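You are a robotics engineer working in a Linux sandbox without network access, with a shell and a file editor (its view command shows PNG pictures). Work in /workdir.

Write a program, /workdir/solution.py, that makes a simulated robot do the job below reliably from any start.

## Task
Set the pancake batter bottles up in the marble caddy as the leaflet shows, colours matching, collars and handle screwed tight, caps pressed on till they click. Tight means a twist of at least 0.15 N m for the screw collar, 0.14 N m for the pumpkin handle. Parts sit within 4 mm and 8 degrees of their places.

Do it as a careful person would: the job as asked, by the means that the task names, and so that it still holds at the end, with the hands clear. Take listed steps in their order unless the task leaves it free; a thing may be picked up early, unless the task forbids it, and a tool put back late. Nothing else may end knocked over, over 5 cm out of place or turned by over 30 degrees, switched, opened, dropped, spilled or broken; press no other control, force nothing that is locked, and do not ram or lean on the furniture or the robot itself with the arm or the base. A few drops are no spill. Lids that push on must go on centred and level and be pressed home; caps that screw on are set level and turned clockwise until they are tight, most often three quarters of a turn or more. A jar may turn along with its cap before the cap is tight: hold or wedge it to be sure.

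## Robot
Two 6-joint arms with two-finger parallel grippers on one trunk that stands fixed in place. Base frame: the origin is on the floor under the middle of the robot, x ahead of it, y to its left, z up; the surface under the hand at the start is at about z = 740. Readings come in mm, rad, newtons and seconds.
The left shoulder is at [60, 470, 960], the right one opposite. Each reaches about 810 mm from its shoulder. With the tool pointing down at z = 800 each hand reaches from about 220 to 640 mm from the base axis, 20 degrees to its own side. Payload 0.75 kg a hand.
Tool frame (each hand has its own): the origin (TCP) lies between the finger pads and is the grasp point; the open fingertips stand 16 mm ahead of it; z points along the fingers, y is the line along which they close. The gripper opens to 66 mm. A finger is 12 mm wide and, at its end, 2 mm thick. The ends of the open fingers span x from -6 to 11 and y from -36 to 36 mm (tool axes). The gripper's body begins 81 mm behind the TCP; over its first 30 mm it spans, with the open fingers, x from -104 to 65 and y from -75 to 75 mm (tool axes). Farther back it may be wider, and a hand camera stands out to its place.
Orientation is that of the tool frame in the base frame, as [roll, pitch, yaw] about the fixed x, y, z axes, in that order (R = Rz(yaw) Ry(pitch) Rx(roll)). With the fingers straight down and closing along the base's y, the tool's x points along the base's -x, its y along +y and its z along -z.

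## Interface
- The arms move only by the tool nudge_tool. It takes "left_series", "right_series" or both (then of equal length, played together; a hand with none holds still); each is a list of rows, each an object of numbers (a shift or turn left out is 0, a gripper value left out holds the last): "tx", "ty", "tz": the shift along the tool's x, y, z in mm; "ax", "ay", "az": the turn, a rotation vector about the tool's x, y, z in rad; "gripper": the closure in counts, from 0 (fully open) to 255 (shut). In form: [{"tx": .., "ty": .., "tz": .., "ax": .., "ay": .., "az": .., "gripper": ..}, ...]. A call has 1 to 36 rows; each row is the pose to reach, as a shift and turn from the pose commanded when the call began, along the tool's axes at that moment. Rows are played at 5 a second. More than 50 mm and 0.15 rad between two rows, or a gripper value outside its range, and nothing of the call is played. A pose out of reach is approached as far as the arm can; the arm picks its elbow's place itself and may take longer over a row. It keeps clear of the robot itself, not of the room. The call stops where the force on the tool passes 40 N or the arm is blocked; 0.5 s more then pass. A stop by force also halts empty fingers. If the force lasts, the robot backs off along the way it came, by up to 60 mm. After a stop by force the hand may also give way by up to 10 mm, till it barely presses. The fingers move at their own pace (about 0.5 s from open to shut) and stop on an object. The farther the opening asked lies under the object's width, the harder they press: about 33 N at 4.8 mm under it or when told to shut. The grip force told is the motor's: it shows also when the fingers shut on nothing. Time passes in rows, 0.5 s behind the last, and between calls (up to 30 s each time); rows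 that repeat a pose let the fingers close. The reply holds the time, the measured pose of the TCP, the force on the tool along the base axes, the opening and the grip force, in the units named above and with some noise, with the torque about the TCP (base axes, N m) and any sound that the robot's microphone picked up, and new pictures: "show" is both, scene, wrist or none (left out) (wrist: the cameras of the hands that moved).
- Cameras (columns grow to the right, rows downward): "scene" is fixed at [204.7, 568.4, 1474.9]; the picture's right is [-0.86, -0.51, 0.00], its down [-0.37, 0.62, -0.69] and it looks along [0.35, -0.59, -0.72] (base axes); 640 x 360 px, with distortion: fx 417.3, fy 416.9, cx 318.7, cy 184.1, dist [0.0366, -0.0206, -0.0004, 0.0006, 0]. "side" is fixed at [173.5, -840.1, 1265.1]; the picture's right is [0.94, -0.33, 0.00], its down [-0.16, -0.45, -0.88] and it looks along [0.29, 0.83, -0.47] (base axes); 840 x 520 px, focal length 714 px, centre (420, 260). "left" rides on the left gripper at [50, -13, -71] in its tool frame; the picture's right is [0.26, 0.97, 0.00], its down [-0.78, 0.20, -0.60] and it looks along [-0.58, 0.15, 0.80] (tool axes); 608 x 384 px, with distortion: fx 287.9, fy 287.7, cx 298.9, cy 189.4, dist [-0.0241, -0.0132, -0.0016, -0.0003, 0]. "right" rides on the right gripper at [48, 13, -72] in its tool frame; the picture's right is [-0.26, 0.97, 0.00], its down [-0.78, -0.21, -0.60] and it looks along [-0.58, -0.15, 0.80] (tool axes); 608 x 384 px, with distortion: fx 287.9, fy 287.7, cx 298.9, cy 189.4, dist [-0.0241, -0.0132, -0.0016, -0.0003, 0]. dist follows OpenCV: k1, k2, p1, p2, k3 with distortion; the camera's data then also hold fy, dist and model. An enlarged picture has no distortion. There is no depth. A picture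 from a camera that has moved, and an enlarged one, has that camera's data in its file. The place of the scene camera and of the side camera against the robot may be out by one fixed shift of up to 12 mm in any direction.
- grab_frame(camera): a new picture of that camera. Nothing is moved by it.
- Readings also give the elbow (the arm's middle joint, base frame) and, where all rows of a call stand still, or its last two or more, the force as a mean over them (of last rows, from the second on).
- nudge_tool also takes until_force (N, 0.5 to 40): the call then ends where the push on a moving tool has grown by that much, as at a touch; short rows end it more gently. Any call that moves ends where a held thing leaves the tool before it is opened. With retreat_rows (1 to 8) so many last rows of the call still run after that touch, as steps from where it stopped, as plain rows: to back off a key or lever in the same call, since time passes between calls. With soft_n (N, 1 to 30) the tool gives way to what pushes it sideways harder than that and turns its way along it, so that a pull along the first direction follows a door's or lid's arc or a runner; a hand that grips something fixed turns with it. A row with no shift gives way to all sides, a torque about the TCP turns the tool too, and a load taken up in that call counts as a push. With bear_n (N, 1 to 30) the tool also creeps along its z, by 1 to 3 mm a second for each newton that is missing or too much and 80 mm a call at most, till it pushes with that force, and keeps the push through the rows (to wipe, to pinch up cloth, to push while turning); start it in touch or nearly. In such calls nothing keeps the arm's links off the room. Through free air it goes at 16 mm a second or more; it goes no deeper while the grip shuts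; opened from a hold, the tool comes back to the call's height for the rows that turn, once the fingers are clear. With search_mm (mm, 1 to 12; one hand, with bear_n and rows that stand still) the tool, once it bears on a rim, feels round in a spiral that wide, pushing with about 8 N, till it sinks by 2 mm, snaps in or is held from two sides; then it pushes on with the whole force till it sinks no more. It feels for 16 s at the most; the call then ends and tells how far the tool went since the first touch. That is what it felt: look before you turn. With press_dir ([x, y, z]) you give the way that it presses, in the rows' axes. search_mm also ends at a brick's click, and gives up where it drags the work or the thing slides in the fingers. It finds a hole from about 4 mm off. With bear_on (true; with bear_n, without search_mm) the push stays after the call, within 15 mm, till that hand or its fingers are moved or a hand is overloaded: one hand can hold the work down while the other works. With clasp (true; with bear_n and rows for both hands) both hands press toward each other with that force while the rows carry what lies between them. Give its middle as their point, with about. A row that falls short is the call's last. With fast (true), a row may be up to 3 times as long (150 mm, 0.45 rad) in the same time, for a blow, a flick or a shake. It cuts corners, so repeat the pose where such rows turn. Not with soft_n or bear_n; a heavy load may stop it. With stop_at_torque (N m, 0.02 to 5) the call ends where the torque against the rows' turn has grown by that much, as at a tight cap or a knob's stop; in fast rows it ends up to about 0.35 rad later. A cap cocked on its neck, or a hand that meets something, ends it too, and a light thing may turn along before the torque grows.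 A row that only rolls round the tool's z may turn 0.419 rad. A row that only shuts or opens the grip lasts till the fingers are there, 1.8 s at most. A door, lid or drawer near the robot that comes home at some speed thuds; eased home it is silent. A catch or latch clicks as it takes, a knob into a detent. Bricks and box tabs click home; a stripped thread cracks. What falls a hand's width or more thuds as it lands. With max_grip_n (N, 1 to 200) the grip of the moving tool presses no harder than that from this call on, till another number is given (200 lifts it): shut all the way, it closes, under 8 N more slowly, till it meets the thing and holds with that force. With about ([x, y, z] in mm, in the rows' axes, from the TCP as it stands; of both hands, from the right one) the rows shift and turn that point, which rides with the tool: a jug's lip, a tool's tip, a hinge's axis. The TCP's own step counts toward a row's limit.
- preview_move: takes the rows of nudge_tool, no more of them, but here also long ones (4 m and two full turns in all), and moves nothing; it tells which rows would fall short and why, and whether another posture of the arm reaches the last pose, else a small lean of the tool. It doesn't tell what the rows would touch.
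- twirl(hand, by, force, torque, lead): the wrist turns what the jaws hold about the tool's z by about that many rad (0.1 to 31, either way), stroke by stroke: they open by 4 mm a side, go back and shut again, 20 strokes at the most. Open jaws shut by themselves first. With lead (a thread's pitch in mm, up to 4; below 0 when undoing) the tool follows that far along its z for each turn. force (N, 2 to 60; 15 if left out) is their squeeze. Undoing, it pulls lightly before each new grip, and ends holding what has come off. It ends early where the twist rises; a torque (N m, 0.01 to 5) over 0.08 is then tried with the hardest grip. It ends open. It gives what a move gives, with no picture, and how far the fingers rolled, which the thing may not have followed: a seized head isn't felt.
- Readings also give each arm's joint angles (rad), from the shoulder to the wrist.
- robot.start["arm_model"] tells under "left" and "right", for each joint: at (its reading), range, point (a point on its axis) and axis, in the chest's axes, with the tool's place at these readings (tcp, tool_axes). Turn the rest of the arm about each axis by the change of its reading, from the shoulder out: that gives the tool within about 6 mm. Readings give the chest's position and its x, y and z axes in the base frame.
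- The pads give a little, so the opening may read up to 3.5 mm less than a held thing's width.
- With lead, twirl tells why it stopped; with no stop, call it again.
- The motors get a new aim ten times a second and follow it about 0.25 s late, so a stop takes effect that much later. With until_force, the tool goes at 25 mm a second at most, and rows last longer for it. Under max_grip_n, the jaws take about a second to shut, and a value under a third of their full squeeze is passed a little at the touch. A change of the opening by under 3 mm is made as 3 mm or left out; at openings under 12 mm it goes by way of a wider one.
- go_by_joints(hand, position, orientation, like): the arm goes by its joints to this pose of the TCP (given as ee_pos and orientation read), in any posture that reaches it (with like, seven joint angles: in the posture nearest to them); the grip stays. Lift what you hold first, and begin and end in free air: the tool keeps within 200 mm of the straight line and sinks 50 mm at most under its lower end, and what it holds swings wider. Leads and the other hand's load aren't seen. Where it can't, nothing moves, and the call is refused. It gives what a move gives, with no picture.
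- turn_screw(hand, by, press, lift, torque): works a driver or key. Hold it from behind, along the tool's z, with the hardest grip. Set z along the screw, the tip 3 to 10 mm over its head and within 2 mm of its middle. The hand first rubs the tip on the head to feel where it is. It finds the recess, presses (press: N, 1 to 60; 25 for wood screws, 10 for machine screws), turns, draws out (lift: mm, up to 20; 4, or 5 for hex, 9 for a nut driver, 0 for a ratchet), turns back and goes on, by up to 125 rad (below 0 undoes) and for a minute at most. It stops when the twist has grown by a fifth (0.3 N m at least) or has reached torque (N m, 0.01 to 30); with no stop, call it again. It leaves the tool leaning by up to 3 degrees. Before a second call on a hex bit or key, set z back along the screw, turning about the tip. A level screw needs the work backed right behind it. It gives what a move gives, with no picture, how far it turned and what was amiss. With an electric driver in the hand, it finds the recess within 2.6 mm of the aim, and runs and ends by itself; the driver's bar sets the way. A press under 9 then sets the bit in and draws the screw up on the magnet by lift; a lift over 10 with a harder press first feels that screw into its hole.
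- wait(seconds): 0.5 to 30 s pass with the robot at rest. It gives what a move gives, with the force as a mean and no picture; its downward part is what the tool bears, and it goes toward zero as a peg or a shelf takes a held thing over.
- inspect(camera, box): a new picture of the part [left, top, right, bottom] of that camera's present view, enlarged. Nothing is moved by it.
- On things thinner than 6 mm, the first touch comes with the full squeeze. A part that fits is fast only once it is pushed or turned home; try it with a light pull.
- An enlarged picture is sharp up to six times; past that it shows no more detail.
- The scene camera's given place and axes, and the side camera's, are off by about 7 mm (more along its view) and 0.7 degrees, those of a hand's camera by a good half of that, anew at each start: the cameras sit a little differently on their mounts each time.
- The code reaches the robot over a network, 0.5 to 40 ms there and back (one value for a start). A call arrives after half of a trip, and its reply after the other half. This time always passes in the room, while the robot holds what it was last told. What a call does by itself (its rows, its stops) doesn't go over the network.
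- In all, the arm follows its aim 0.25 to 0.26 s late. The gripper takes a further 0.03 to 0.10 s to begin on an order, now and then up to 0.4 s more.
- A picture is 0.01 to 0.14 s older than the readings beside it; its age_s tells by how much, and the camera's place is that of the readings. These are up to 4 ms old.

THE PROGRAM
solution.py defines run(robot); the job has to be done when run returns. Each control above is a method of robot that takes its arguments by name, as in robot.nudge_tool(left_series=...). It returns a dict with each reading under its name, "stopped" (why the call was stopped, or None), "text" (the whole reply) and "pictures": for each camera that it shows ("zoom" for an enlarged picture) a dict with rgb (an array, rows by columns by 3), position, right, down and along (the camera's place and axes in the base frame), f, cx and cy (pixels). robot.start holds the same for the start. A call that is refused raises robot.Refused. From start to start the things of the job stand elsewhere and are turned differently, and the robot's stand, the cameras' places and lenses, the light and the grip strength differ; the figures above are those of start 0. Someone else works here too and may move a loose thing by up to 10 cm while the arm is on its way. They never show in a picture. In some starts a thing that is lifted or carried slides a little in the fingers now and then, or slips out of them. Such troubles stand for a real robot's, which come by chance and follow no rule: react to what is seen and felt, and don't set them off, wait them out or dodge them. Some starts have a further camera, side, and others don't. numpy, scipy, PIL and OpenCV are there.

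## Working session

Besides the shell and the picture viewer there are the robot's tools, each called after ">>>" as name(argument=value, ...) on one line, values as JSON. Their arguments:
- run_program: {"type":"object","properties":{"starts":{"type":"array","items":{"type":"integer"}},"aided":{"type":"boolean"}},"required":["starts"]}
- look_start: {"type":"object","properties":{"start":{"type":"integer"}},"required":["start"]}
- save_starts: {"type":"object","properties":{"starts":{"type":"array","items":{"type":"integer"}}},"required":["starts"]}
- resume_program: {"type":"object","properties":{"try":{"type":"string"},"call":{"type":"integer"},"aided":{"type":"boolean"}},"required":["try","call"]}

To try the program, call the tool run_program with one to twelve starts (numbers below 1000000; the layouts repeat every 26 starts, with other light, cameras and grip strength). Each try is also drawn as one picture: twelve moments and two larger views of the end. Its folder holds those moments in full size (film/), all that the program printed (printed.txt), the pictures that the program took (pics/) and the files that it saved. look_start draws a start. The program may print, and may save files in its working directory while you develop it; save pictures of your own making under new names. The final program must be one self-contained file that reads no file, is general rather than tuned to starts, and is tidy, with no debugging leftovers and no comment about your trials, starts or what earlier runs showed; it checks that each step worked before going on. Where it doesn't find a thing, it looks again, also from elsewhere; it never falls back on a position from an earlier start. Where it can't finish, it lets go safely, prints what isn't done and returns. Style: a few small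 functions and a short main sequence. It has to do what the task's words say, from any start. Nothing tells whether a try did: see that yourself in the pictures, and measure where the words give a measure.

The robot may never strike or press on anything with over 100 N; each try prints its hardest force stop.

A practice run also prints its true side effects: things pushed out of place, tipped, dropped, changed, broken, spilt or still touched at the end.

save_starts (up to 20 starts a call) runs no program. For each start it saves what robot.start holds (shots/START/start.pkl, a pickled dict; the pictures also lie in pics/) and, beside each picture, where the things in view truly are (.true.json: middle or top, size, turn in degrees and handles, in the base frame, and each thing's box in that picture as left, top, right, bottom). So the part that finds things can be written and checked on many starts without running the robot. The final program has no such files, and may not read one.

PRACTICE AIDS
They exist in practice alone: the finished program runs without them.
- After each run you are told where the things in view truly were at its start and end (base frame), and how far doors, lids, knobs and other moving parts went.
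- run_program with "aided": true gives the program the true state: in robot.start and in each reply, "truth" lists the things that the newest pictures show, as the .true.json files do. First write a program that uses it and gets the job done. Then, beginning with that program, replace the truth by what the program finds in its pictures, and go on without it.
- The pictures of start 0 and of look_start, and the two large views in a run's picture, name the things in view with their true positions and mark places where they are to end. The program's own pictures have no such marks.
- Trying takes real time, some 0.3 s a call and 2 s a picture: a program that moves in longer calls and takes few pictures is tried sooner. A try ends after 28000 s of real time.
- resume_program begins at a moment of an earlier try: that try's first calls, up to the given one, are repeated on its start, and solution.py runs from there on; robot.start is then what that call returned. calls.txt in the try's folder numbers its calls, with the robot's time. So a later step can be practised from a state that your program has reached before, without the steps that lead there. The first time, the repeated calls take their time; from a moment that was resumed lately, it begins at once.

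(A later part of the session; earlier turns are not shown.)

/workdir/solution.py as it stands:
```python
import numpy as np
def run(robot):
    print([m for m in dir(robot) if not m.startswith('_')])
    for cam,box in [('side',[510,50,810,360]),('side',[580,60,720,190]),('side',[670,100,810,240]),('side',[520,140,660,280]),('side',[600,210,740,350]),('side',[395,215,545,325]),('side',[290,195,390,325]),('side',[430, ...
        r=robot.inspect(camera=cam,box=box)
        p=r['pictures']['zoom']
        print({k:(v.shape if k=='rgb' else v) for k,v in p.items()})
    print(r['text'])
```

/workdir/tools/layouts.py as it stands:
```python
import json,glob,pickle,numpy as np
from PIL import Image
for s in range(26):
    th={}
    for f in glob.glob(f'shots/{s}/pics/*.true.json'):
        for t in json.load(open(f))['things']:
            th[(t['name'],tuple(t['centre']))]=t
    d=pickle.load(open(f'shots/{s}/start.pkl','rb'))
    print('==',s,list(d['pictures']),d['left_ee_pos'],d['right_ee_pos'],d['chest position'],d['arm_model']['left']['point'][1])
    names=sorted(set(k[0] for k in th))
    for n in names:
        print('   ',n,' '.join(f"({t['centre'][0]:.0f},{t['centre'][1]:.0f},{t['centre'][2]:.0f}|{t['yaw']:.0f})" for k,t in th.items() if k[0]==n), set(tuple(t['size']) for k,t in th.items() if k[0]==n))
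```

>>> run_program(starts=[0], aided=true)

```text
start 0: the program ran to its end; ended at 0 s after 10 calls; force stops 0; side effects: none; picture: runs/003_start0/film.png
truly, at the start (base frame, mm): batter bottle middle [351.0, 92.0, 795.0], turned -144.0 degrees; piping nozzle middle [606.0, -236.0, 759.0], turned 133.0 degrees; batter bottle middle [703.0, 204.0, 795.0], turned 6.0 degrees; piping nozzle middle [459.0, -154.0, 759.0], turned -93.0 degrees; batter bottle middle [346.0, -27.0, 795.0], turned -175.0 degrees; piping nozzle middle [456.0, -207.0, 759.0], turned 137.0 degrees; screw collar middle [483.0, -388.0, 750.0], turned -132.0 degrees; nozzle cap middle [582.0, -151.0, 751.0], turned 147.0 degrees; screw collar middle [590.0, -317.0, 750.0], turned -23.0 degrees; nozzle cap middle [647.0, -150.0, 751.0], turned 147.0 degrees; screw collar middle [692.0, -317.0, 750.0], turned 48.0 degrees; nozzle cap middle [504.0, -214.0, 751.0], turned -144.0 degrees; pumpkin handle middle [395.0, 235.0, 755.0], turned -87.0 degrees; marble caddy middle [540.0, -10.0, 765.0], turned -90.0 degrees; leaflet middle [785.0, -51.0, 873.0], turned -91.0 degrees
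truly, at the end (base frame, mm): batter bottle middle [351.0, 92.0, 795.0], turned -144.0 degrees; piping nozzle middle [606.0, -236.0, 759.0], turned 133.0 degrees; batter bottle middle [703.0, 204.0, 795.0], turned 6.0 degrees; piping nozzle middle [459.0, -154.0, 759.0], turned -93.0 degrees; batter bottle middle [346.0, -27.0, 795.0], turned -175.0 degrees; piping nozzle middle [456.0, -207.0, 759.0], turned 137.0 degrees; screw collar middle [483.0, -388.0, 750.0], turned -132.0 degrees; nozzle cap middle [582.0, -151.0, 751.0], turned 147.0 degrees; screw collar middle [590.0, -317.0, 750.0], turned -23.0 degrees; nozzle cap middle [647.0, -150.0, 751.0], turned 147.0 degrees; screw collar middle [692.0, -317.0, 750.0], turned 48.0 degrees; nozzle cap middle [504.0, -214.0, 751.0], turned -144.0 degrees; pumpkin handle middle [395.0, 235.0, 755.0], turned -87.0 degrees; marble caddy middle [540.0, -10.0, 765.0], turned -90.0 degrees; leaflet middle [785.0, -51.0, 873.0], turned -91.0 degrees
81, -0.88  ]), 'along': array([ 0.2916,  0.8303, -0.475 ]), 'f': 1198.3, 'cx': 135.5, 'cy': 352.3, 'age_s': 0.03, 'rgb': (520, 840, 3)}
{'position': array([ 173.5, -840.1, 1265.1]), 'right': array([ 0.9435, -0.3314,  0.    ]), 'down': array([-0.1574, -0.4481, -0.88  ]), 'along': array([ 0.2916,  0.8303, -0.475 ]), 'f': 2857.4, 'cx': -500.0, 'cy': 800.0, 'age_s': 0.024, 'rgb': (520, 840, 3)}
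{'position': array([ 173.5, -840.1, 1265.1]), 'right': array([ 0.9435, -0.3314,  0.    ]), 'down': array([-0.1574, -0.4481, -0.88  ]), 'along': array([ 0.2916,  0.8303, -0.475 ]), 'f': 2653.3, 'cx': -720.0, 'cy': 594.3, 'age_s': 0.03, 'rgb': (520, 840, 3)}
{'position': array([ 173.5, -840.1, 1265.1]), 'right': array([ 0.9435, -0.3314,  0.    ]), 'down': array([-0.1574, -0.4481, -0.88  ]), 'along': array([ 0.2916,  0.8303, -0.475 ]), 'f': 2653.3, 'cx': -211.4, 'cy': 445.7, 'age_s': 0.047, 'rgb': (520, 840, 3)}
{'position': array([ 173.5, -840.1, 1265.1]), 'right': array([ 0.9435, -0.3314,  0.    ]), 'down': array([-0.1574, -0.4481, -0.88  ]), 'along': array([ 0.2916,  0.8303, -0.475 ]), 'f': 2653.3, 'cx': -508.6, 'cy': 185.7, 'age_s': 0.021, 'rgb': (520, 840, 3)}
{'position': array([ 173.5, -840.1, 1265.1]), 'right': array([ 0.9435, -0.3314,  0.    ]), 'down': array([-0.1574, -0.4481, -0.88  ]), 'along': array([ 0.2916,  0.8303, -0.475 ]), 'f': 3376.9, 'cx': 183.6, 'cy': 212.7, 'age_s': 0.038, 'rgb': (520, 840, 3)}
{'position': array([ 173.5, -840.1, 1265.1]), 'right': array([ 0.9435, -0.3314,  0.    ]), 'down': array([-0.1574, -0.4481, -0.88  ]), 'along': array([ 0.2916,  0.8303, -0.475 ]), 'f': 2857.4, 'cx': 740.0, 'cy': 260.0, 'age_s': 0.044, 'rgb': (520, 840, 3)}
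{'position': array([ 173.5, -840.1, 1265.1]), 'right': array([ 0.9435, -0.3314,  0.    ]), 'down': array([-0.1574, -0.4481, -0.88  ]), 'along': array([ 0.2916,  0.8303, -0.475 ]), 'f': 3158.2, 'cx': -44.2, 'cy': -93.7, 'age_s': 0.028, 'rgb': (520, 840, 3)}
{'position': array([ 173.5, -840.1, 1265.1]), 'right': array([ 0.9435, -0.3314,  0.    ]), 'down': array([-0.1574, -0.4481, -0.88  ]), 'along': array([ 0.2916,  0.8303, -0.475 ]), 'f': 2653.3, 'cx': -341.4, 'cy': -334.3, 'age_s': 0.035, 'rgb': (520, 840, 3)}
{'position': array([ 173.5, -840.1, 1265.1]), 'right': array([ 0.9435, -0.3314,  0.    ]), 'down': array([-0.1574, -0.4481, -0.88  ]), 'along': array([ 0.2916,  0.8303, -0.475 ]), 'f': 2608.9, 'cx': 547.8, 'cy': 479.1, 'age_s': 0.051, 'rgb': (520, 840, 3)}
3.65 times; it has an f, cx and cy of its own
```

```bash
cd /workdir; ls -R runs/003_start0 | head -60; head -c 600 runs/003_start0/printed.txt; cat runs/003_start0/calls.txt
```

```text
runs/003_start0:
calls.txt
film
film.png
pics
printed.txt
solution.py

runs/003_start0/film:
00_0s.png
01_0s.png
02_0s.png
03_0s.png
04_0s.png
05_0s.png
06_0s.png
07_0s.png
08_0s.png
09_0s.png
10_0s.png
11_0s.png

runs/003_start0/pics:
000_left.json
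000_left.png
000_right.json
000_right.png
000_scene.json
000_scene.png
000_side.json
000_side.png
001_zoom.json
001_zoom.png
002_zoom.json
002_zoom.png
003_zoom.json
003_zoom.png
004_zoom.json
004_zoom.png
005_zoom.json
005_zoom.png
006_zoom.json
006_zoom.png
007_zoom.json
007_zoom.png
008_zoom.json
008_zoom.png
009_zoom.json
009_zoom.png
010_zoom.json
010_zoom.png
['Refused', 'start']
{'position': array([ 173.5, -840.1, 1265.1]), 'right': array([ 0.9435, -0.3314,  0.    ]), 'down': array([-0.1574, -0.4481, -0.88  ]), 'along': array([ 0.2916,  0.8303, -0.475 ]), 'f': 1198.3, 'cx': 135.5, 'cy': 352.3, 'age_s': 0.03, 'rgb': (520, 840, 3)}
{'position': array([ 173.5, -840.1, 1265.1]), 'right': array([ 0.9435, -0.3314,  0.    ]), 'down': array([-0.1574, -0.4481, -0.88  ]), 'along': array([ 0.2916,  0.8303, -0.475 ]), 'f': 2857.4, 'cx': -500.0, 'cy': 800.0, 'age_s': 0.024, 'rgb': (520, 840, 3)}
{'position': array([ 173.5, -840.1, 1265.1]), 'right': array([ 0.1 0.1 s inspect
2 0.1 s inspect
3 0.2 s inspect
4 0.2 s inspect
5 0.2 s inspect
6 0.3 s inspect
7 0.3 s inspect
8 0.4 s inspect
9 0.4 s inspect
10 0.5 s inspect
```

```bash
cd /workdir; cat > tools/mont.py <<'E'
import sys
from PIL import Image, ImageDraw
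out=sys.argv[1]; cols=int(sys.argv[2]); sc=float(sys.argv[3]); fs=sys.argv[4:]
ims=[Image.open(f).convert('RGB') for f in fs]
w=int(max(i.width for i in ims)*sc); h=int(max(i.height for i in ims)*sc)
rows=(len(ims)+cols-1)//cols
W=Image.new('RGB',(w*cols,h*rows))
for k,(i,f) in enumerate(zip(ims,fs)):
    i=i.resize((int(i.width*sc),int(i.height*sc)),Image.LANCZOS)
    ImageDraw.Draw(i).text((3,3),f.split('/')[-1],fill=(255,0,0))
    W.paste(i,((k%cols)*w,(k//cols)*h))
W.save(out)
E
P=runs/003_start0/pics; python3 tools/mont.py tmp/a.png 2 1 $P/00[2-5]_zoom.png; python3 tools/mont.py tmp/b.png 2 1 $P/00[6-9]_zoom.png
```

```text
(no output)
```

View /workdir/tmp/a.png

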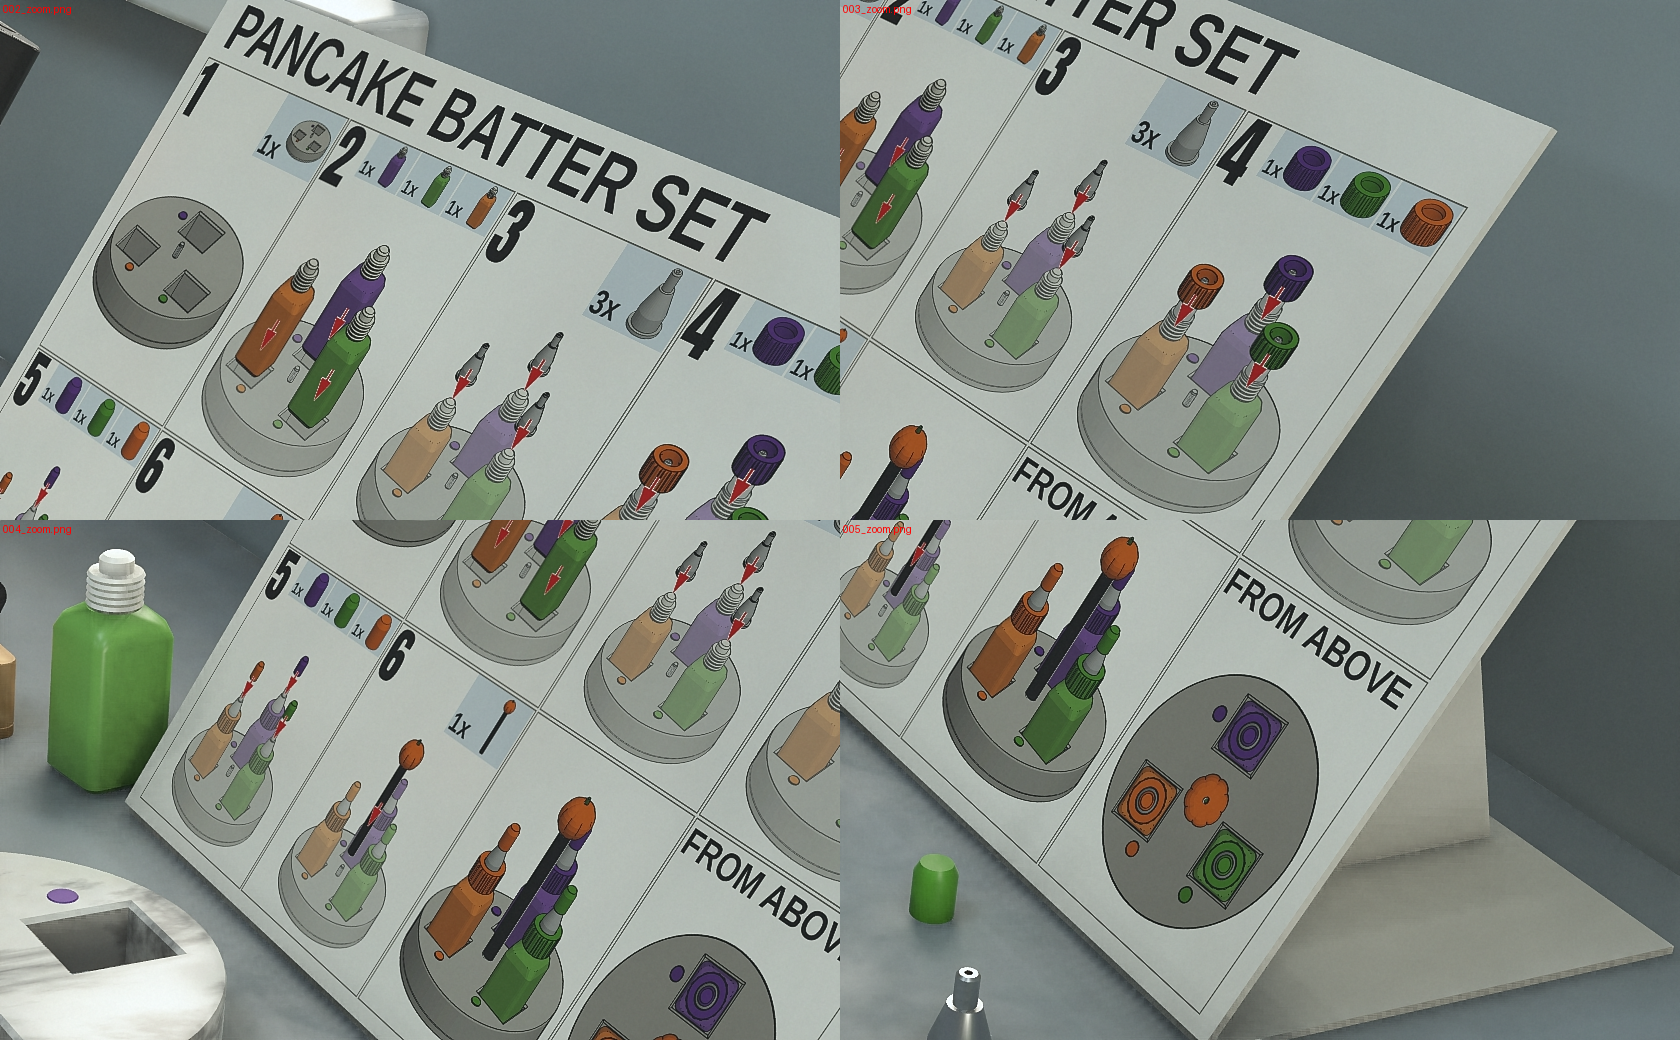

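View /workdir/tmp/b.png

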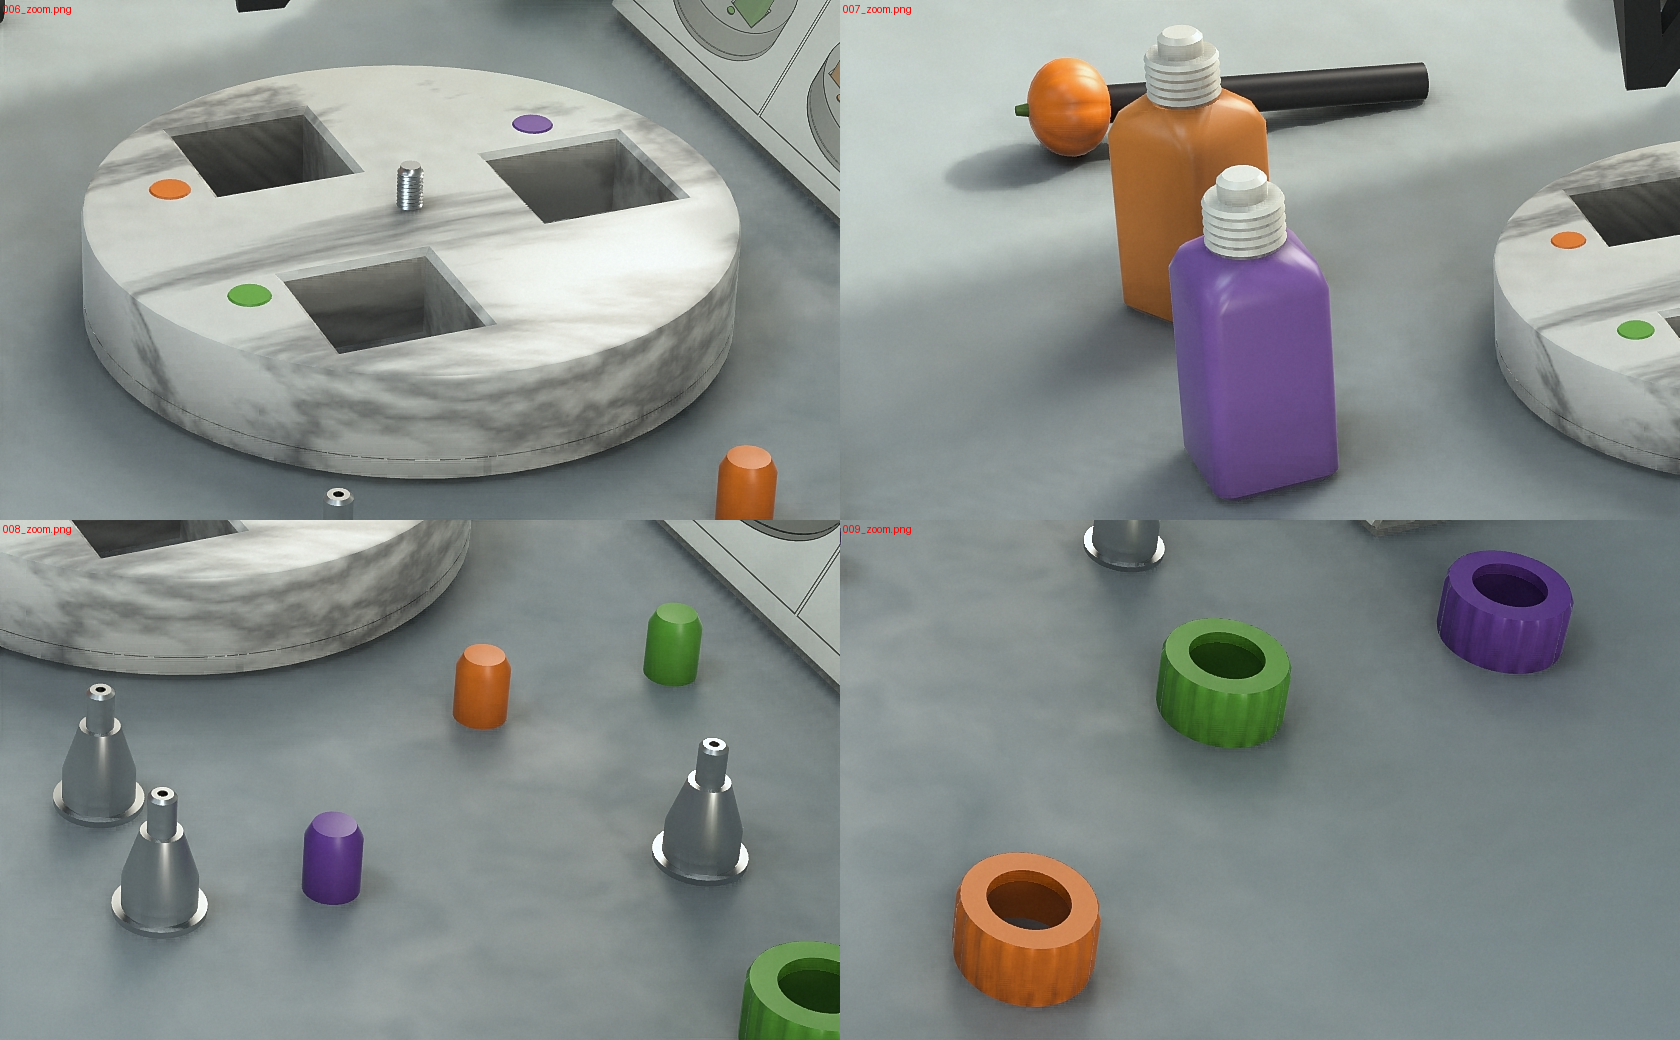

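```bash
cd /workdir
cat > tools/camerr.py <<'E'
import json,pickle,numpy as np,cv2
from scipy.optimize import least_squares
from scipy.spatial.transform import Rotation as Ro
def pts(t):
    c=np.array(t['centre']);s=np.array(t['size'])/2
    a=np.linspace(0,2*np.pi,24)
    return np.array([c+[s[0]*np.cos(x),s[0]*np.sin(x),z*s[2]] for x in a for z in(-1,1)])
for s in range(26):
    d=pickle.load(open(f'shots/{s}/start.pkl','rb'))
    for cam in ['right']:
        p=d['pictures'][cam]
        R=np.array([p['right'],p['down'],p['along']]).T
        th=[t for t in json.load(open(f'shots/{s}/pics/000_{cam}.true.json'))['things'] if t['name'] in('screw collar','nozzle cap') and t['box'][0]>1 and t['box'][1]>1 and t['box'][2]<606 and t['box'][3]<382]
        if len(th)<3: continue
        K=np.array([[p['f'],0,p['cx']],[0,p.get('fy',p['f']),p['cy']],[0,0,1]])
        def res(x):
            R2=Ro.from_rotvec(x[:3]).as_matrix()@R;o=[]
            for t in th:
                X=(pts(t)-p['position']-x[3:])@R2
                u=cv2.projectPoints(X,np.zeros(3),np.zeros(3),K,p.get('dist',np.zeros(5)))[0][:,0]
                b=np.array(t['box'],float)
                o+=list((u.min(0)+u.max(0))/2-(b[:2]+b[2:])/2)
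            return np.r_[o,x[3:]/8]
        r=least_squares(res,np.zeros(6),loss='soft_l1')
        print(s,len(th),np.degrees(r.x[:3]).round(1),r.x[3:].round(1),np.abs(res(np.zeros(6))).max().round(1),np.abs(r.fun).max().round(1),'f',p['f'],p['rgb'].shape, ((p['position']-d['right_ee_pos'])@Ro.from_euler('xyz',d['right_orientation']).as_matrix()).round(1),(Ro.from_euler('xyz',d['right_orientation']).as_matrix().T@p['along']).round(2))
for s in range(26):
    d=pickle.load(open(f'shots/{s}/start.pkl','rb'))
    print(s,[(c,d['pictures'][c]['position'],d['pictures'][c]['f'],d['pictures'][c]['rgb'].shape[:2]) for c in('scene','side')])
E
python3 tools/camerr.py
```

```text
0 6 [ 4.4  1.1 -3.7] [-0.5  1.2 11.2] 18.3 1.4 f 287.9 (384, 608, 3) [ 48.4  12.9 -73.1] [-0.58 -0.15  0.8 ]
1 6 [-2.6 -0.9  0.1] [ 2.2  1.4 -2.1] 12.8 0.6 f 287.9 (384, 608, 3) [ 48.2  12.7 -73.3] [-0.58 -0.15  0.8 ]
2 6 [-0.5  1.6 -0.9] [-1.8 -1.4  5.9] 12.7 0.9 f 287.9 (384, 608, 3) [ 48.1  12.5 -73.2] [-0.58 -0.15  0.8 ]
3 6 [ 0.9 -0.  -0.1] [ 4.  -0.2 -0.3] 5.2 0.5 f 287.9 (384, 608, 3) [ 47.9  13.1 -73. ] [-0.58 -0.15  0.8 ]Traceback (most recent call last):
  File "/workdir/tools/camerr.py", line 13, in <module>
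    th=[t for t in json.load(open(f'shots/{s}/pics/000_{cam}.true.json'))['things'] if t['name'] in('screw collar','nozzle cap') and t['box'][0]>1 and t['box'][1]>1 and t['box'][2]<606 and t['box'][3]<382]
                                                                                                                                     ~^^^^^^^
KeyError: 'box'
```

```bash
cd /workdir; sed -i "s/and t\['box'\]\[0\]>1/and 'box' in t and t['box'][0]>1/" tools/camerr.py; python3 tools/camerr.py
```

```text
0 6 [ 4.4  1.1 -3.7] [-0.5  1.2 11.2] 18.3 1.4 f 287.9 (384, 608, 3) [ 48.4  12.9 -73.1] [-0.58 -0.15  0.8 ]
1 6 [-2.6 -0.9  0.1] [ 2.2  1.4 -2.1] 12.8 0.6 f 287.9 (384, 608, 3) [ 48.2  12.7 -73.3] [-0.58 -0.15  0.8 ]
2 6 [-0.5  1.6 -0.9] [-1.8 -1.4  5.9] 12.7 0.9 f 287.9 (384, 608, 3) [ 48.1  12.5 -73.2] [-0.58 -0.15  0.8 ]
3 6 [ 0.9 -0.  -0.1] [ 4.  -0.2 -0.3] 5.2 0.5 f 287.9 (384, 608, 3) [ 47.9  13.1 -73. ] [-0.58 -0.15  0.8 ]
4 4 [-0.2  1.9 -1.9] [ 1.1 -2.3 -1.2] 10.5 0.5 f 287.9 (384, 608, 3) [ 48.3  12.6 -73.1] [-0.58 -0.15  0.8 ]
5 4 [-2.   1.2 -0.7] [ 6.1 -4.  -3.6] 15.6 0.8 f 287.9 (384, 608, 3) [ 48.2  12.3 -72.9] [-0.58 -0.15  0.8 ]
6 6 [ 0.7  3.3 -0.3] [ 1.7 -1.7 -0.9] 18.5 0.5 f 287.9 (384, 608, 3) [ 48.8  12.6 -73. ] [-0.58 -0.15  0.8 ]
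7 6 [ 0.2 -1.4 -2. ] [ 3.5  3.8 -0.5] 11.4 4.3 f 287.9 (384, 608, 3) [ 48.   12.6 -72.9] [-0.58 -0.15  0.8 ]
8 4 [-1.3  1.3 -1.1] [-0.8  0.2  1.9] 10.3 0.4 f 287.9 (384, 608, 3) [ 48.3  12.5 -73.3] [-0.58 -0.15  0.8 ]
9 4 [-0.5  1.4 -1.9] [-1.8  0.6  2.8] 9.8 0.4 f 287.9 (384, 608, 3) [ 47.8  12.8 -72.7] [-0.58 -0.15  0.8 ]
10 5 [-0.7 -0.6 -0.8] [ 4.2 -0.5 -3.5] 8.1 0.6 f 287.9 (384, 608, 3) [ 48.6  12.6 -73.5] [-0.58 -0.15  0.8 ]
11 5 [-1.2  0.7  2.1] [-0.1 -0.1 -0.5] 6.4 0.6 f 287.9 (384, 608, 3) [ 48.4  12.9 -73.1] [-0.58 -0.15  0.8 ]
12 6 [ 2.3  0.8 -2.4] [-4.   1.2  3.1] 12.4 0.9 f 287.9 (384, 608, 3) [ 48.9  12.8 -73.3] [-0.58 -0.15  0.8 ]
14 6 [-0.  -0.8  4.6] [-5.  -0.3  6.6] 15.2 0.8 f 287.9 (384, 608, 3) [ 48.5  12.9 -72.7] [-0.57 -0.15  0.8 ]
15 5 [-4.5 -1.8  2.9] [2.  3.7 2.5] 33.1 0.5 f 287.9 (384, 608, 3) [ 48.6  12.7 -73.2] [-0.58 -0.15  0.8 ]
16 3 [ 0.3 -0.9  0.5] [-8.  -2.7  3.2] 2.9 1.0 f 287.9 (384, 608, 3) [ 45.7  12.4 -69.6] [-0.58 -0.15  0.8 ]
17 6 [ 1.7 -4.1 -0.3] [-6.9  4.3  1.8] 16.6 0.9 f 287.9 (384, 608, 3) [ 47.8  12.9 -73.3] [-0.58 -0.15  0.8 ]
18 5 [ 1.  -1.6 -4.5] [ 8.6  2.8 -5.2] 14.2 1.1 f 287.9 (384, 608, 3) [ 48.6  12.7 -73.3] [-0.58 -0.15  0.8 ]
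19 4 [2.6 2.9 2.3] [ 2.2 -4.8  3.9] 18.1 0.6 f 287.9 (384, 608, 3) [ 48.5  12.9 -73.3] [-0.58 -0.15  0.8 ]
20 5 [-1.3  2.3  1.3] [10.5 -3.9 -2.2] 10.9 1.3 f 287.9 (384, 608, 3) [ 48.5  13.  -73.1] [-0.58 -0.15  0.8 ]
21 6 [-0.1  2.3  1.7] [ 4.  -1.3 -3.2] 11.6 6.2 f 287.9 (384, 608, 3) [ 48.3  12.6 -72.8] [-0.58 -0.15  0.8 ]
22 3 [ 0.5 -1.5 -3.5] [0.3 0.3 1.8] 10.8 0.3 f 287.9 (384, 608, 3) [ 48.4  12.6 -73.4] [-0.58 -0.15  0.8 ]
23 6 [ 1.7  2.1 -1.4] [-4.   1.3  4.8] 18.4 0.8 f 287.9 (384, 608, 3) [ 48.7  13.  -73.1] [-0.58 -0.15  0.8 ]
24 4 [ 1.7  0.8 -1.4] [ 8.2  4.2 -3.3] 12.5 1.0 f 287.9 (384, 608, 3) [ 49.1  12.6 -72.6] [-0.58 -0.15  0.8 ]
25 5 [2.3 1.7 0.4] [-1.7 -3.8  2.5] 13.4 0.5 f 287.9 (384, 608, 3) [ 48.4  12.9 -72.9] [-0.58 -0.15  0.8 ]
0 [('scene', array([ 204.7,  568.4, 1474.9]), 417.3, (360, 640)), ('side', array([ 173.5, -840.1, 1265.1]), 714.3, (520, 840))]
1 [('scene', array([ 170.5,  624.8, 1639.2]), 430.2, (360, 640)), ('side', array([  43.3, -695.2, 1214.4]), 697.8, (520, 840))]
2 [('scene', array([ 244.1, -843.6, 1413.9]), 483.7, (360, 640)), ('side', array([ 184.7,  837.6, 1178.4]), 714.3, (520, 840))]
3 [('scene', array([ 603.2, -502. , 1599.5]), 371.9, (360, 640)), ('side', array([ 230.6,  886. , 1241.3]), 705.6, (520, 840))]
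4 [('scene', array([ 227.2,  696. , 1390.8]), 394.3, (360, 640)), ('side', array([ 169.3, -762.6, 1250.9]), 680.7, (520, 840))]
5 [('scene', array([ 665.6, -559.1, 1481. ]), 372.3, (360, 640)), ('side', array([-124.9, -462.6, 1192.9]), 714.3, (520, 840))]
6 [('scene', array([ 168.8, -670.8, 1507.8]), 475.1, (360, 640)), ('side', array([  87.3,  938.1, 1132.3]), 714.3, (520, 840))]
7 [('scene', array([ 229.2, -582.3, 1535.2]), 383.7, (360, 640)), ('side', array([ 138.5,  818.7, 1099.5]), 714.3, (520, 840))]
8 [('scene', array([  36.5, -779.1, 1207.3]), 465.6, (360, 640)), ('side', array([ 155.1,  861.5, 1208.2]), 714.3, (520, 840))]
9 [('scene', array([  51.9, -538.8, 1932.9]), 483.7, (360, 640)), ('side', array([-231.6, -476. , 1224.8]), 714.3, (520, 840))]
10 [('scene', array([ 161.5,  236.2, 1795. ]), 430.4, (360, 640)), ('side', array([ 276.5, -892.2, 1151.9]), 714.3, (520, 840))]
11 [('scene', array([ 166.8,  635.6, 1492. ]), 483.7, (360, 640)), ('side', array([ 142.5, -883.5, 1098.7]), 714.3, (520, 840))]
12 [('scene', array([ 885.1,  554.6, 1483.7]), 443.2, (360, 640)), ('side', array([ -28.8, -787.4, 1180.6]), 714.3, (520, 840))]
13 [('scene', array([ 706.6,  826. , 1090.8]), 482.3, (360, 640)), ('side', array([-198.6, -867.1, 1295.1]), 695.4, (520, 840))]
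14 [('scene', array([ 159.1, -690. , 1480.5]), 424.4, (360, 640)), ('side', array([  83. ,  687.9, 1201.6]), 714.3, (520, 840))]
15 [('scene', array([ -12.2,  342.1, 1638.5]), 483.7, (360, 640)), ('side', array([  -28.5, -1270.8,  1159.4]), 714.3, (520, 840))]
16 [('scene', array([  70.3,  788.6, 1394.5]), 483.7, (360, 640)), ('side', array([  94.9, -760. , 1076.6]), 714.3, (520, 840))]
17 [('scene', array([ 173.7, -926. , 1802.9]), 479.1, (360, 640)), ('side', array([ 307.8, -913.3, 1170.9]), 670.9, (520, 840))]
18 [('scene', array([ 722.4, -446.7, 1629.4]), 356.7, (360, 640)), ('side', array([ 197.2,  782.8, 1208.5]), 660.3, (520, 840))]
19 [('scene', array([ 125. , -717.1, 1438.2]), 483.7, (360, 640)), ('side', array([ 109.6,  780. , 1140.5]), 694.8, (520, 840))]
20 [('scene', array([ 234.5,  573.6, 1489.7]), 431.7, (360, 640)), ('side', array([ 119.8, -758.6, 1263.6]), 670.0, (520, 840))]
21 [('scene', array([ 662.3,  640.2, 1477.1]), 429.8, (360, 640)), ('side', array([ 299.8, -828.5, 1086.3]), 661.9, (520, 840))]
22 [('scene', array([ 730.3, -364.4, 1605.3]), 352.8, (360, 640)), ('side', array([ 318.6,  882.8, 1079. ]), 709.6, (520, 840))]
23 [('scene', array([ -173.6, -1058. ,  1239.3]), 483.7, (360, 640)), ('side', array([ 244.2,  825.9, 1152.3]), 714.3, (520, 840))]
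24 [('scene', array([ 318.8,  126.1, 1821.8]), 439.0, (360, 640)), ('side', array([ 224.6,  895.6, 1208.9]), 714.3, (520, 840))]
25 [('scene', array([ 525.7,  668.2, 1414. ]), 439.2, (360, 640)), ('side', array([ 157.4, -838.3, 1180.6]), 635.9, (520, 840))]
```

```bash
cd /workdir; mkdir -p src; cat > src/x_base.py <<'E'
import numpy as np, cv2, pickle, time
from scipy.spatial.transform import Rotation as Ro
np.set_printoptions(precision=2, suppress=True, linewidth=160)
SH={'left':np.array([60.,470,960]),'right':np.array([60.,-470,960])}
def toolR(az,tilt):
    z=np.array([np.sin(tilt)*np.cos(az),np.sin(tilt)*np.sin(az),-np.cos(tilt)])
    y=np.array([-np.sin(az),np.cos(az),0]); return np.c_[np.cross(y,z),y,z]
def radial(h,p): return np.arctan2(p[1]-SH[h][1],p[0]-SH[h][0])
class Arm:
    def __init__(s,robot,h):
        s.r=robot; s.h=h; s.upd(robot.start); s.cp=s.p.copy(); s.cR=s.R.copy(); s.g=0
    def upd(s,r):
        s.last=r; s.p=np.array(r[s.h+'_ee_pos']); s.R=Ro.from_euler('xyz',r[s.h+'_orientation']).as_matrix()
        s.F=np.array(r[s.h+'_force']); s.T=np.array(r[s.h+'_ft_torque']); s.w=r[s.h+'_grip_width']; s.q=np.array(r[s.h+'_joint angles']); s.ff=r[s.h+'_finger_force']
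    def go(s,p=None,R=None,g=None,step=30,astep=0.12,hold=1,**kw):
        p=s.cp if p is None else np.array(p,float); R=s.cR if R is None else R
        d=s.cR.T@(p-s.cp); a=Ro.from_matrix(s.cR.T@R).as_rotvec()
        n=int(max(1,np.ceil(np.linalg.norm(d)/step),np.ceil(np.linalg.norm(a)/astep)))
        rows=[]
        for i in list(range(1,n+1))+[n]*hold:
            row=dict(zip(['tx','ty','tz','ax','ay','az'],map(float,np.r_[d,a]*i/n)))
            if g is not None: row['gripper']=g
            rows.append(row)
        r=s.r.nudge_tool(**{s.h+'_series':rows},**kw); s.upd(r); s.cp=p; s.cR=R
        if r['stopped']: print('STOP',r['stopped']); s.cp=s.p.copy(); s.cR=s.R.copy()
        return r
    def rep(s,t=''):
        print(t,s.h,'p',s.p,'err',s.p-s.cp,'aerr',np.degrees(Ro.from_matrix(s.R@s.cR.T).as_rotvec()),'F',s.F,'T',s.T,'w',s.w,s.ff,'t',s.last['time_s'])
def proj(p,X):
    Xc=(np.atleast_2d(X)-p['position'])@np.array([p['right'],p['down'],p['along']]).T
    return Xc[:,:2]/Xc[:,2:]*p['f']+[p['cx'],p['cy']]
def zoom(robot,cam,p,X,half):
    u=proj(p,X)[0]; H,W=p['rgb'].shape[:2]; hw=half; hh=half*H/W
    x=np.clip(u[0],hw,W-hw); y=np.clip(u[1],hh,H-hh)
    return robot.inspect(camera=cam,box=[float(x-hw),float(y-hh),float(x+hw),float(y+hh)])
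E
cat > src/e1.py <<'E'
def run(robot):
    t0=time.time()
    R=Arm(robot,'right'); L=Arm(robot,'left')
    P=robot.start['pictures']
    r=R.go(); R.rep('null'); print(r['text'])
    p=np.array([470,-150,900.]); az=radial('right',p)
    r=R.go(p,toolR(az,np.radians(40)),show='both'); R.rep('tilt'); print(r['text'])
    zoom(robot,'side',P['side'],R.p-60*R.R[:,2],130)
    zoom(robot,'scene',P['scene'],R.p-60*R.R[:,2],90)
    for ax in range(3):
        for d in [.5,.5,.5,.5,1,1,2,-.5,-.5,-.5,-.5,-1,-1,-2,-2,-2,4]:
            R.go(R.cp+np.eye(3)[ax]*d); print(ax,d,R.p-p,R.p-R.cp,R.F,R.q.round(4).tolist())
    for g in [64,128,192,230,255]:
        r=R.go(g=g,hold=3,show='wrist'); R.rep(g)
    zoom(robot,'right',r['pictures']['right'],R.p,100)
    zoom(robot,'side',P['side'],R.p-60*R.R[:,2],130)
    for da in [-60,-30,30,60]:
        r=R.go(R.cp,toolR(az+np.radians(da),np.radians(40))); R.rep(da)
        zoom(robot,'side',P['side'],R.p-60*R.R[:,2],130)
        zoom(robot,'scene',P['scene'],R.p-60*R.R[:,2],90)
    r=robot.go_by_joints(hand='right',position=list(p),orientation=list(Ro.from_matrix(toolR(az,np.radians(40))).as_euler('xyz')))
    R.upd(r); R.cp=p; R.cR=toolR(az,np.radians(40)); R.rep('gbj'); print(r['text'])
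    print(robot.preview_move(right_series=[{'tz':150},{'tz':250},{'tz':350}])['text'])
    print('real',time.time()-t0)
E
cat src/x_base.py src/e1.py > solution.py
```

```text
(no output)
```

>>> run_program(starts=[0], aided=true)

```text
start 0: the program ran to its end; ended at 71 s after 76 calls; force stops 0; side effects: none; picture: runs/004_start0/film.png
truly, at the start (base frame, mm): batter bottle middle [351.0, 92.0, 795.0], turned -144.0 degrees; piping nozzle middle [606.0, -236.0, 759.0], turned 133.0 degrees; batter bottle middle [703.0, 204.0, 795.0], turned 6.0 degrees; piping nozzle middle [459.0, -154.0, 759.0], turned -93.0 degrees; batter bottle middle [346.0, -27.0, 795.0], turned -175.0 degrees; piping nozzle middle [456.0, -207.0, 759.0], turned 137.0 degrees; screw collar middle [483.0, -388.0, 750.0], turned -132.0 degrees; nozzle cap middle [582.0, -151.0, 751.0], turned 147.0 degrees; screw collar middle [590.0, -317.0, 750.0], turned -23.0 degrees; nozzle cap middle [647.0, -150.0, 751.0], turned 147.0 degrees; screw collar middle [692.0, -317.0, 750.0], turned 48.0 degrees; nozzle cap middle [504.0, -214.0, 751.0], turned -144.0 degrees; pumpkin handle middle [395.0, 235.0, 755.0], turned -87.0 degrees; marble caddy middle [540.0, -10.0, 765.0], turned -90.0 degrees; leaflet middle [785.0, -51.0, 873.0], turned -91.0 degrees
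truly, at the end (base frame, mm): batter bottle middle [351.0, 92.0, 795.0], turned -144.0 degrees; piping nozzle middle [606.0, -236.0, 759.0], turned 133.0 degrees; batter bottle middle [703.0, 204.0, 795.0], turned 6.0 degrees; piping nozzle middle [459.0, -154.0, 759.0], turned -93.0 degrees; batter bottle middle [346.0, -27.0, 795.0], turned -175.0 degrees; piping nozzle middle [456.0, -207.0, 759.0], turned 137.0 degrees; screw collar middle [483.0, -388.0, 750.0], turned -132.0 degrees; nozzle cap middle [582.0, -151.0, 751.0], turned 147.0 degrees; screw collar middle [590.0, -317.0, 750.0], turned -23.0 degrees; nozzle cap middle [647.0, -150.0, 751.0], turned 147.0 degrees; screw collar middle [692.0, -317.0, 750.0], turned 48.0 degrees; nozzle cap middle [504.0, -214.0, 751.0], turned -144.0 degrees; pumpkin handle middle [395.0, 235.0, 755.0], turned -87.0 degrees; marble caddy middle [540.0, -10.0, 765.0], turned -90.0 degrees; leaflet middle [785.0, -51.0, 873.0], turned -91.0 degrees
3, -0.002, 0.248, 0.0]
2 -2 [ 1.4 -0.3  0.5] [ 1.4 -0.3  4.5] [1.2 0.4 1.1] [0.661, 0.309, 0.0, 1.885, -0.002, 0.243, 0.0]
2 4 [ 0.5 -0.8 -0.8] [ 0.5 -0.8 -0.8] [ 0.2  0.1 -0.7] [0.661, 0.309, 0.0, 1.885, -0.002, 0.25, 0.0]
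64 right p [ 470.9 -151.7  899.1] err [ 0.9 -1.7 -0.9] aerr [-0.23 -0.17 -0.19] F [-0.5 -0.2  0.1] T [0.02 0.01 0.  ] w 49.0 0.1 t 53.5
128 right p [ 470.7 -151.5  899.1] err [ 0.7 -1.5 -0.9] aerr [-0.13 -0.09 -0.31] F [ 0.  -0.5 -0.2] T [-0.01  0.02  0.02] w 33.0 0.0 t 55.0
192 right p [ 470.4 -150.9  899. ] err [ 0.4 -0.9 -1. ] aerr [-0.06  0.04 -0.32] F [ 0.1 -0.2 -0.6] T [-0.01 -0.04 -0.03] w 16.0 0.0 t 56.6
230 right p [ 470.9 -152.   899.3] err [ 0.9 -2.  -0.7] aerr [-0.3  -0.08 -0.42] F [ 0.3 -1.   0.7] T [ 0.04 -0.03  0.04] w 6.0 0.0 t 58.1
255 right p [ 470.1 -151.   899.2] err [ 0.1 -1.  -0.8] aerr [-0.27 -0.06 -0.1 ] F [ 0.4 -0.5 -0.6] T [ 0.04 -0.02  0.  ] w 0.0 25.7 t 59.5
-60 right p [ 470.4 -153.7  902. ] err [ 0.4 -3.7  2. ] aerr [-0.17 -0.23 -0.01] F [-1.2 -2.3  0.3] T [-0.04 -0.02  0.06] w 0.0 25.5 t 62.1
-30 right p [ 469.  -148.1  894.6] err [-1.   1.9 -5.4] aerr [-0.52  0.34  0.04] F [ 1.1  2.1 -0.1] T [ 0.01 -0.04 -0.04] w 0.0 25.5 t 64.1
30 right p [ 465.8 -148.6  901.7] err [-4.2  1.4  1.7] aerr [0.3  0.14 0.11] F [-2.9 -0.6  1.1] T [ 0.02  0.03 -0.04] w 0.0 25.6 t 66.7
60 right p [ 466.5 -148.   902.2] err [-3.5  2.   2.2] aerr [ 0.18  0.32 -0.  ] F [-2.2 -0.5  0.5] T [ 0.    0.   -0.03] w 0.0 25.7 t 68.5
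gbj right p [ 468.9 -154.5  883.2] err [ -1.1  -4.5 -16.8] aerr [-1.54  1.57 -0.15] F [ 1.8  0.7 -1.1] T [-0.02  0.02  0.03] w 0.0 25.6 t 70.6
time_s: 70.6
left_ee_pos: [277.7, 81.4, 1056.4]
left_orientation: [3.126, -0.009, 3.138]
left_force: [1.0, 0.4, -0.3]
left_ft_torque: [0.02, -0.03, 0.03]
left_grip_width: 66.0
left_finger_force: 0.0
left_joint angles: [1.061, 0.318, 0.0, 1.154, 0.0, 1.688, 1.056]
left_elbow: [133.1, 339.1, 1226.0]
right_ee_pos: [468.9, -154.5, 883.2]
right_orientation: [-3.136, 0.66, -2.478]
right_force: [1.8, 0.7, -1.1]
right_ft_torque: [-0.02, 0.02, 0.03]
right_grip_width: 0.0
right_finger_force: 25.6
right_joint angles: [0.658, 0.339, 0.0, 1.885, -0.005, 0.26, 0.0]
right_elbow: [183.2, -374.8, 1222.9]
chest position: [0.1, -0.1, 960.0]
chest axes: [[1.0, 0.0, 0.0], [0.0, 1.0, 0.0], [0.0, 0.0, 1.0]]
right hand would fall short: row 3 (row 3: joint 2 at its end (1 is at the shoulder); short by 89.0 mm and 0.0 rad; no clear posture reaches the last pose from here)
real 76.65016388893127
```

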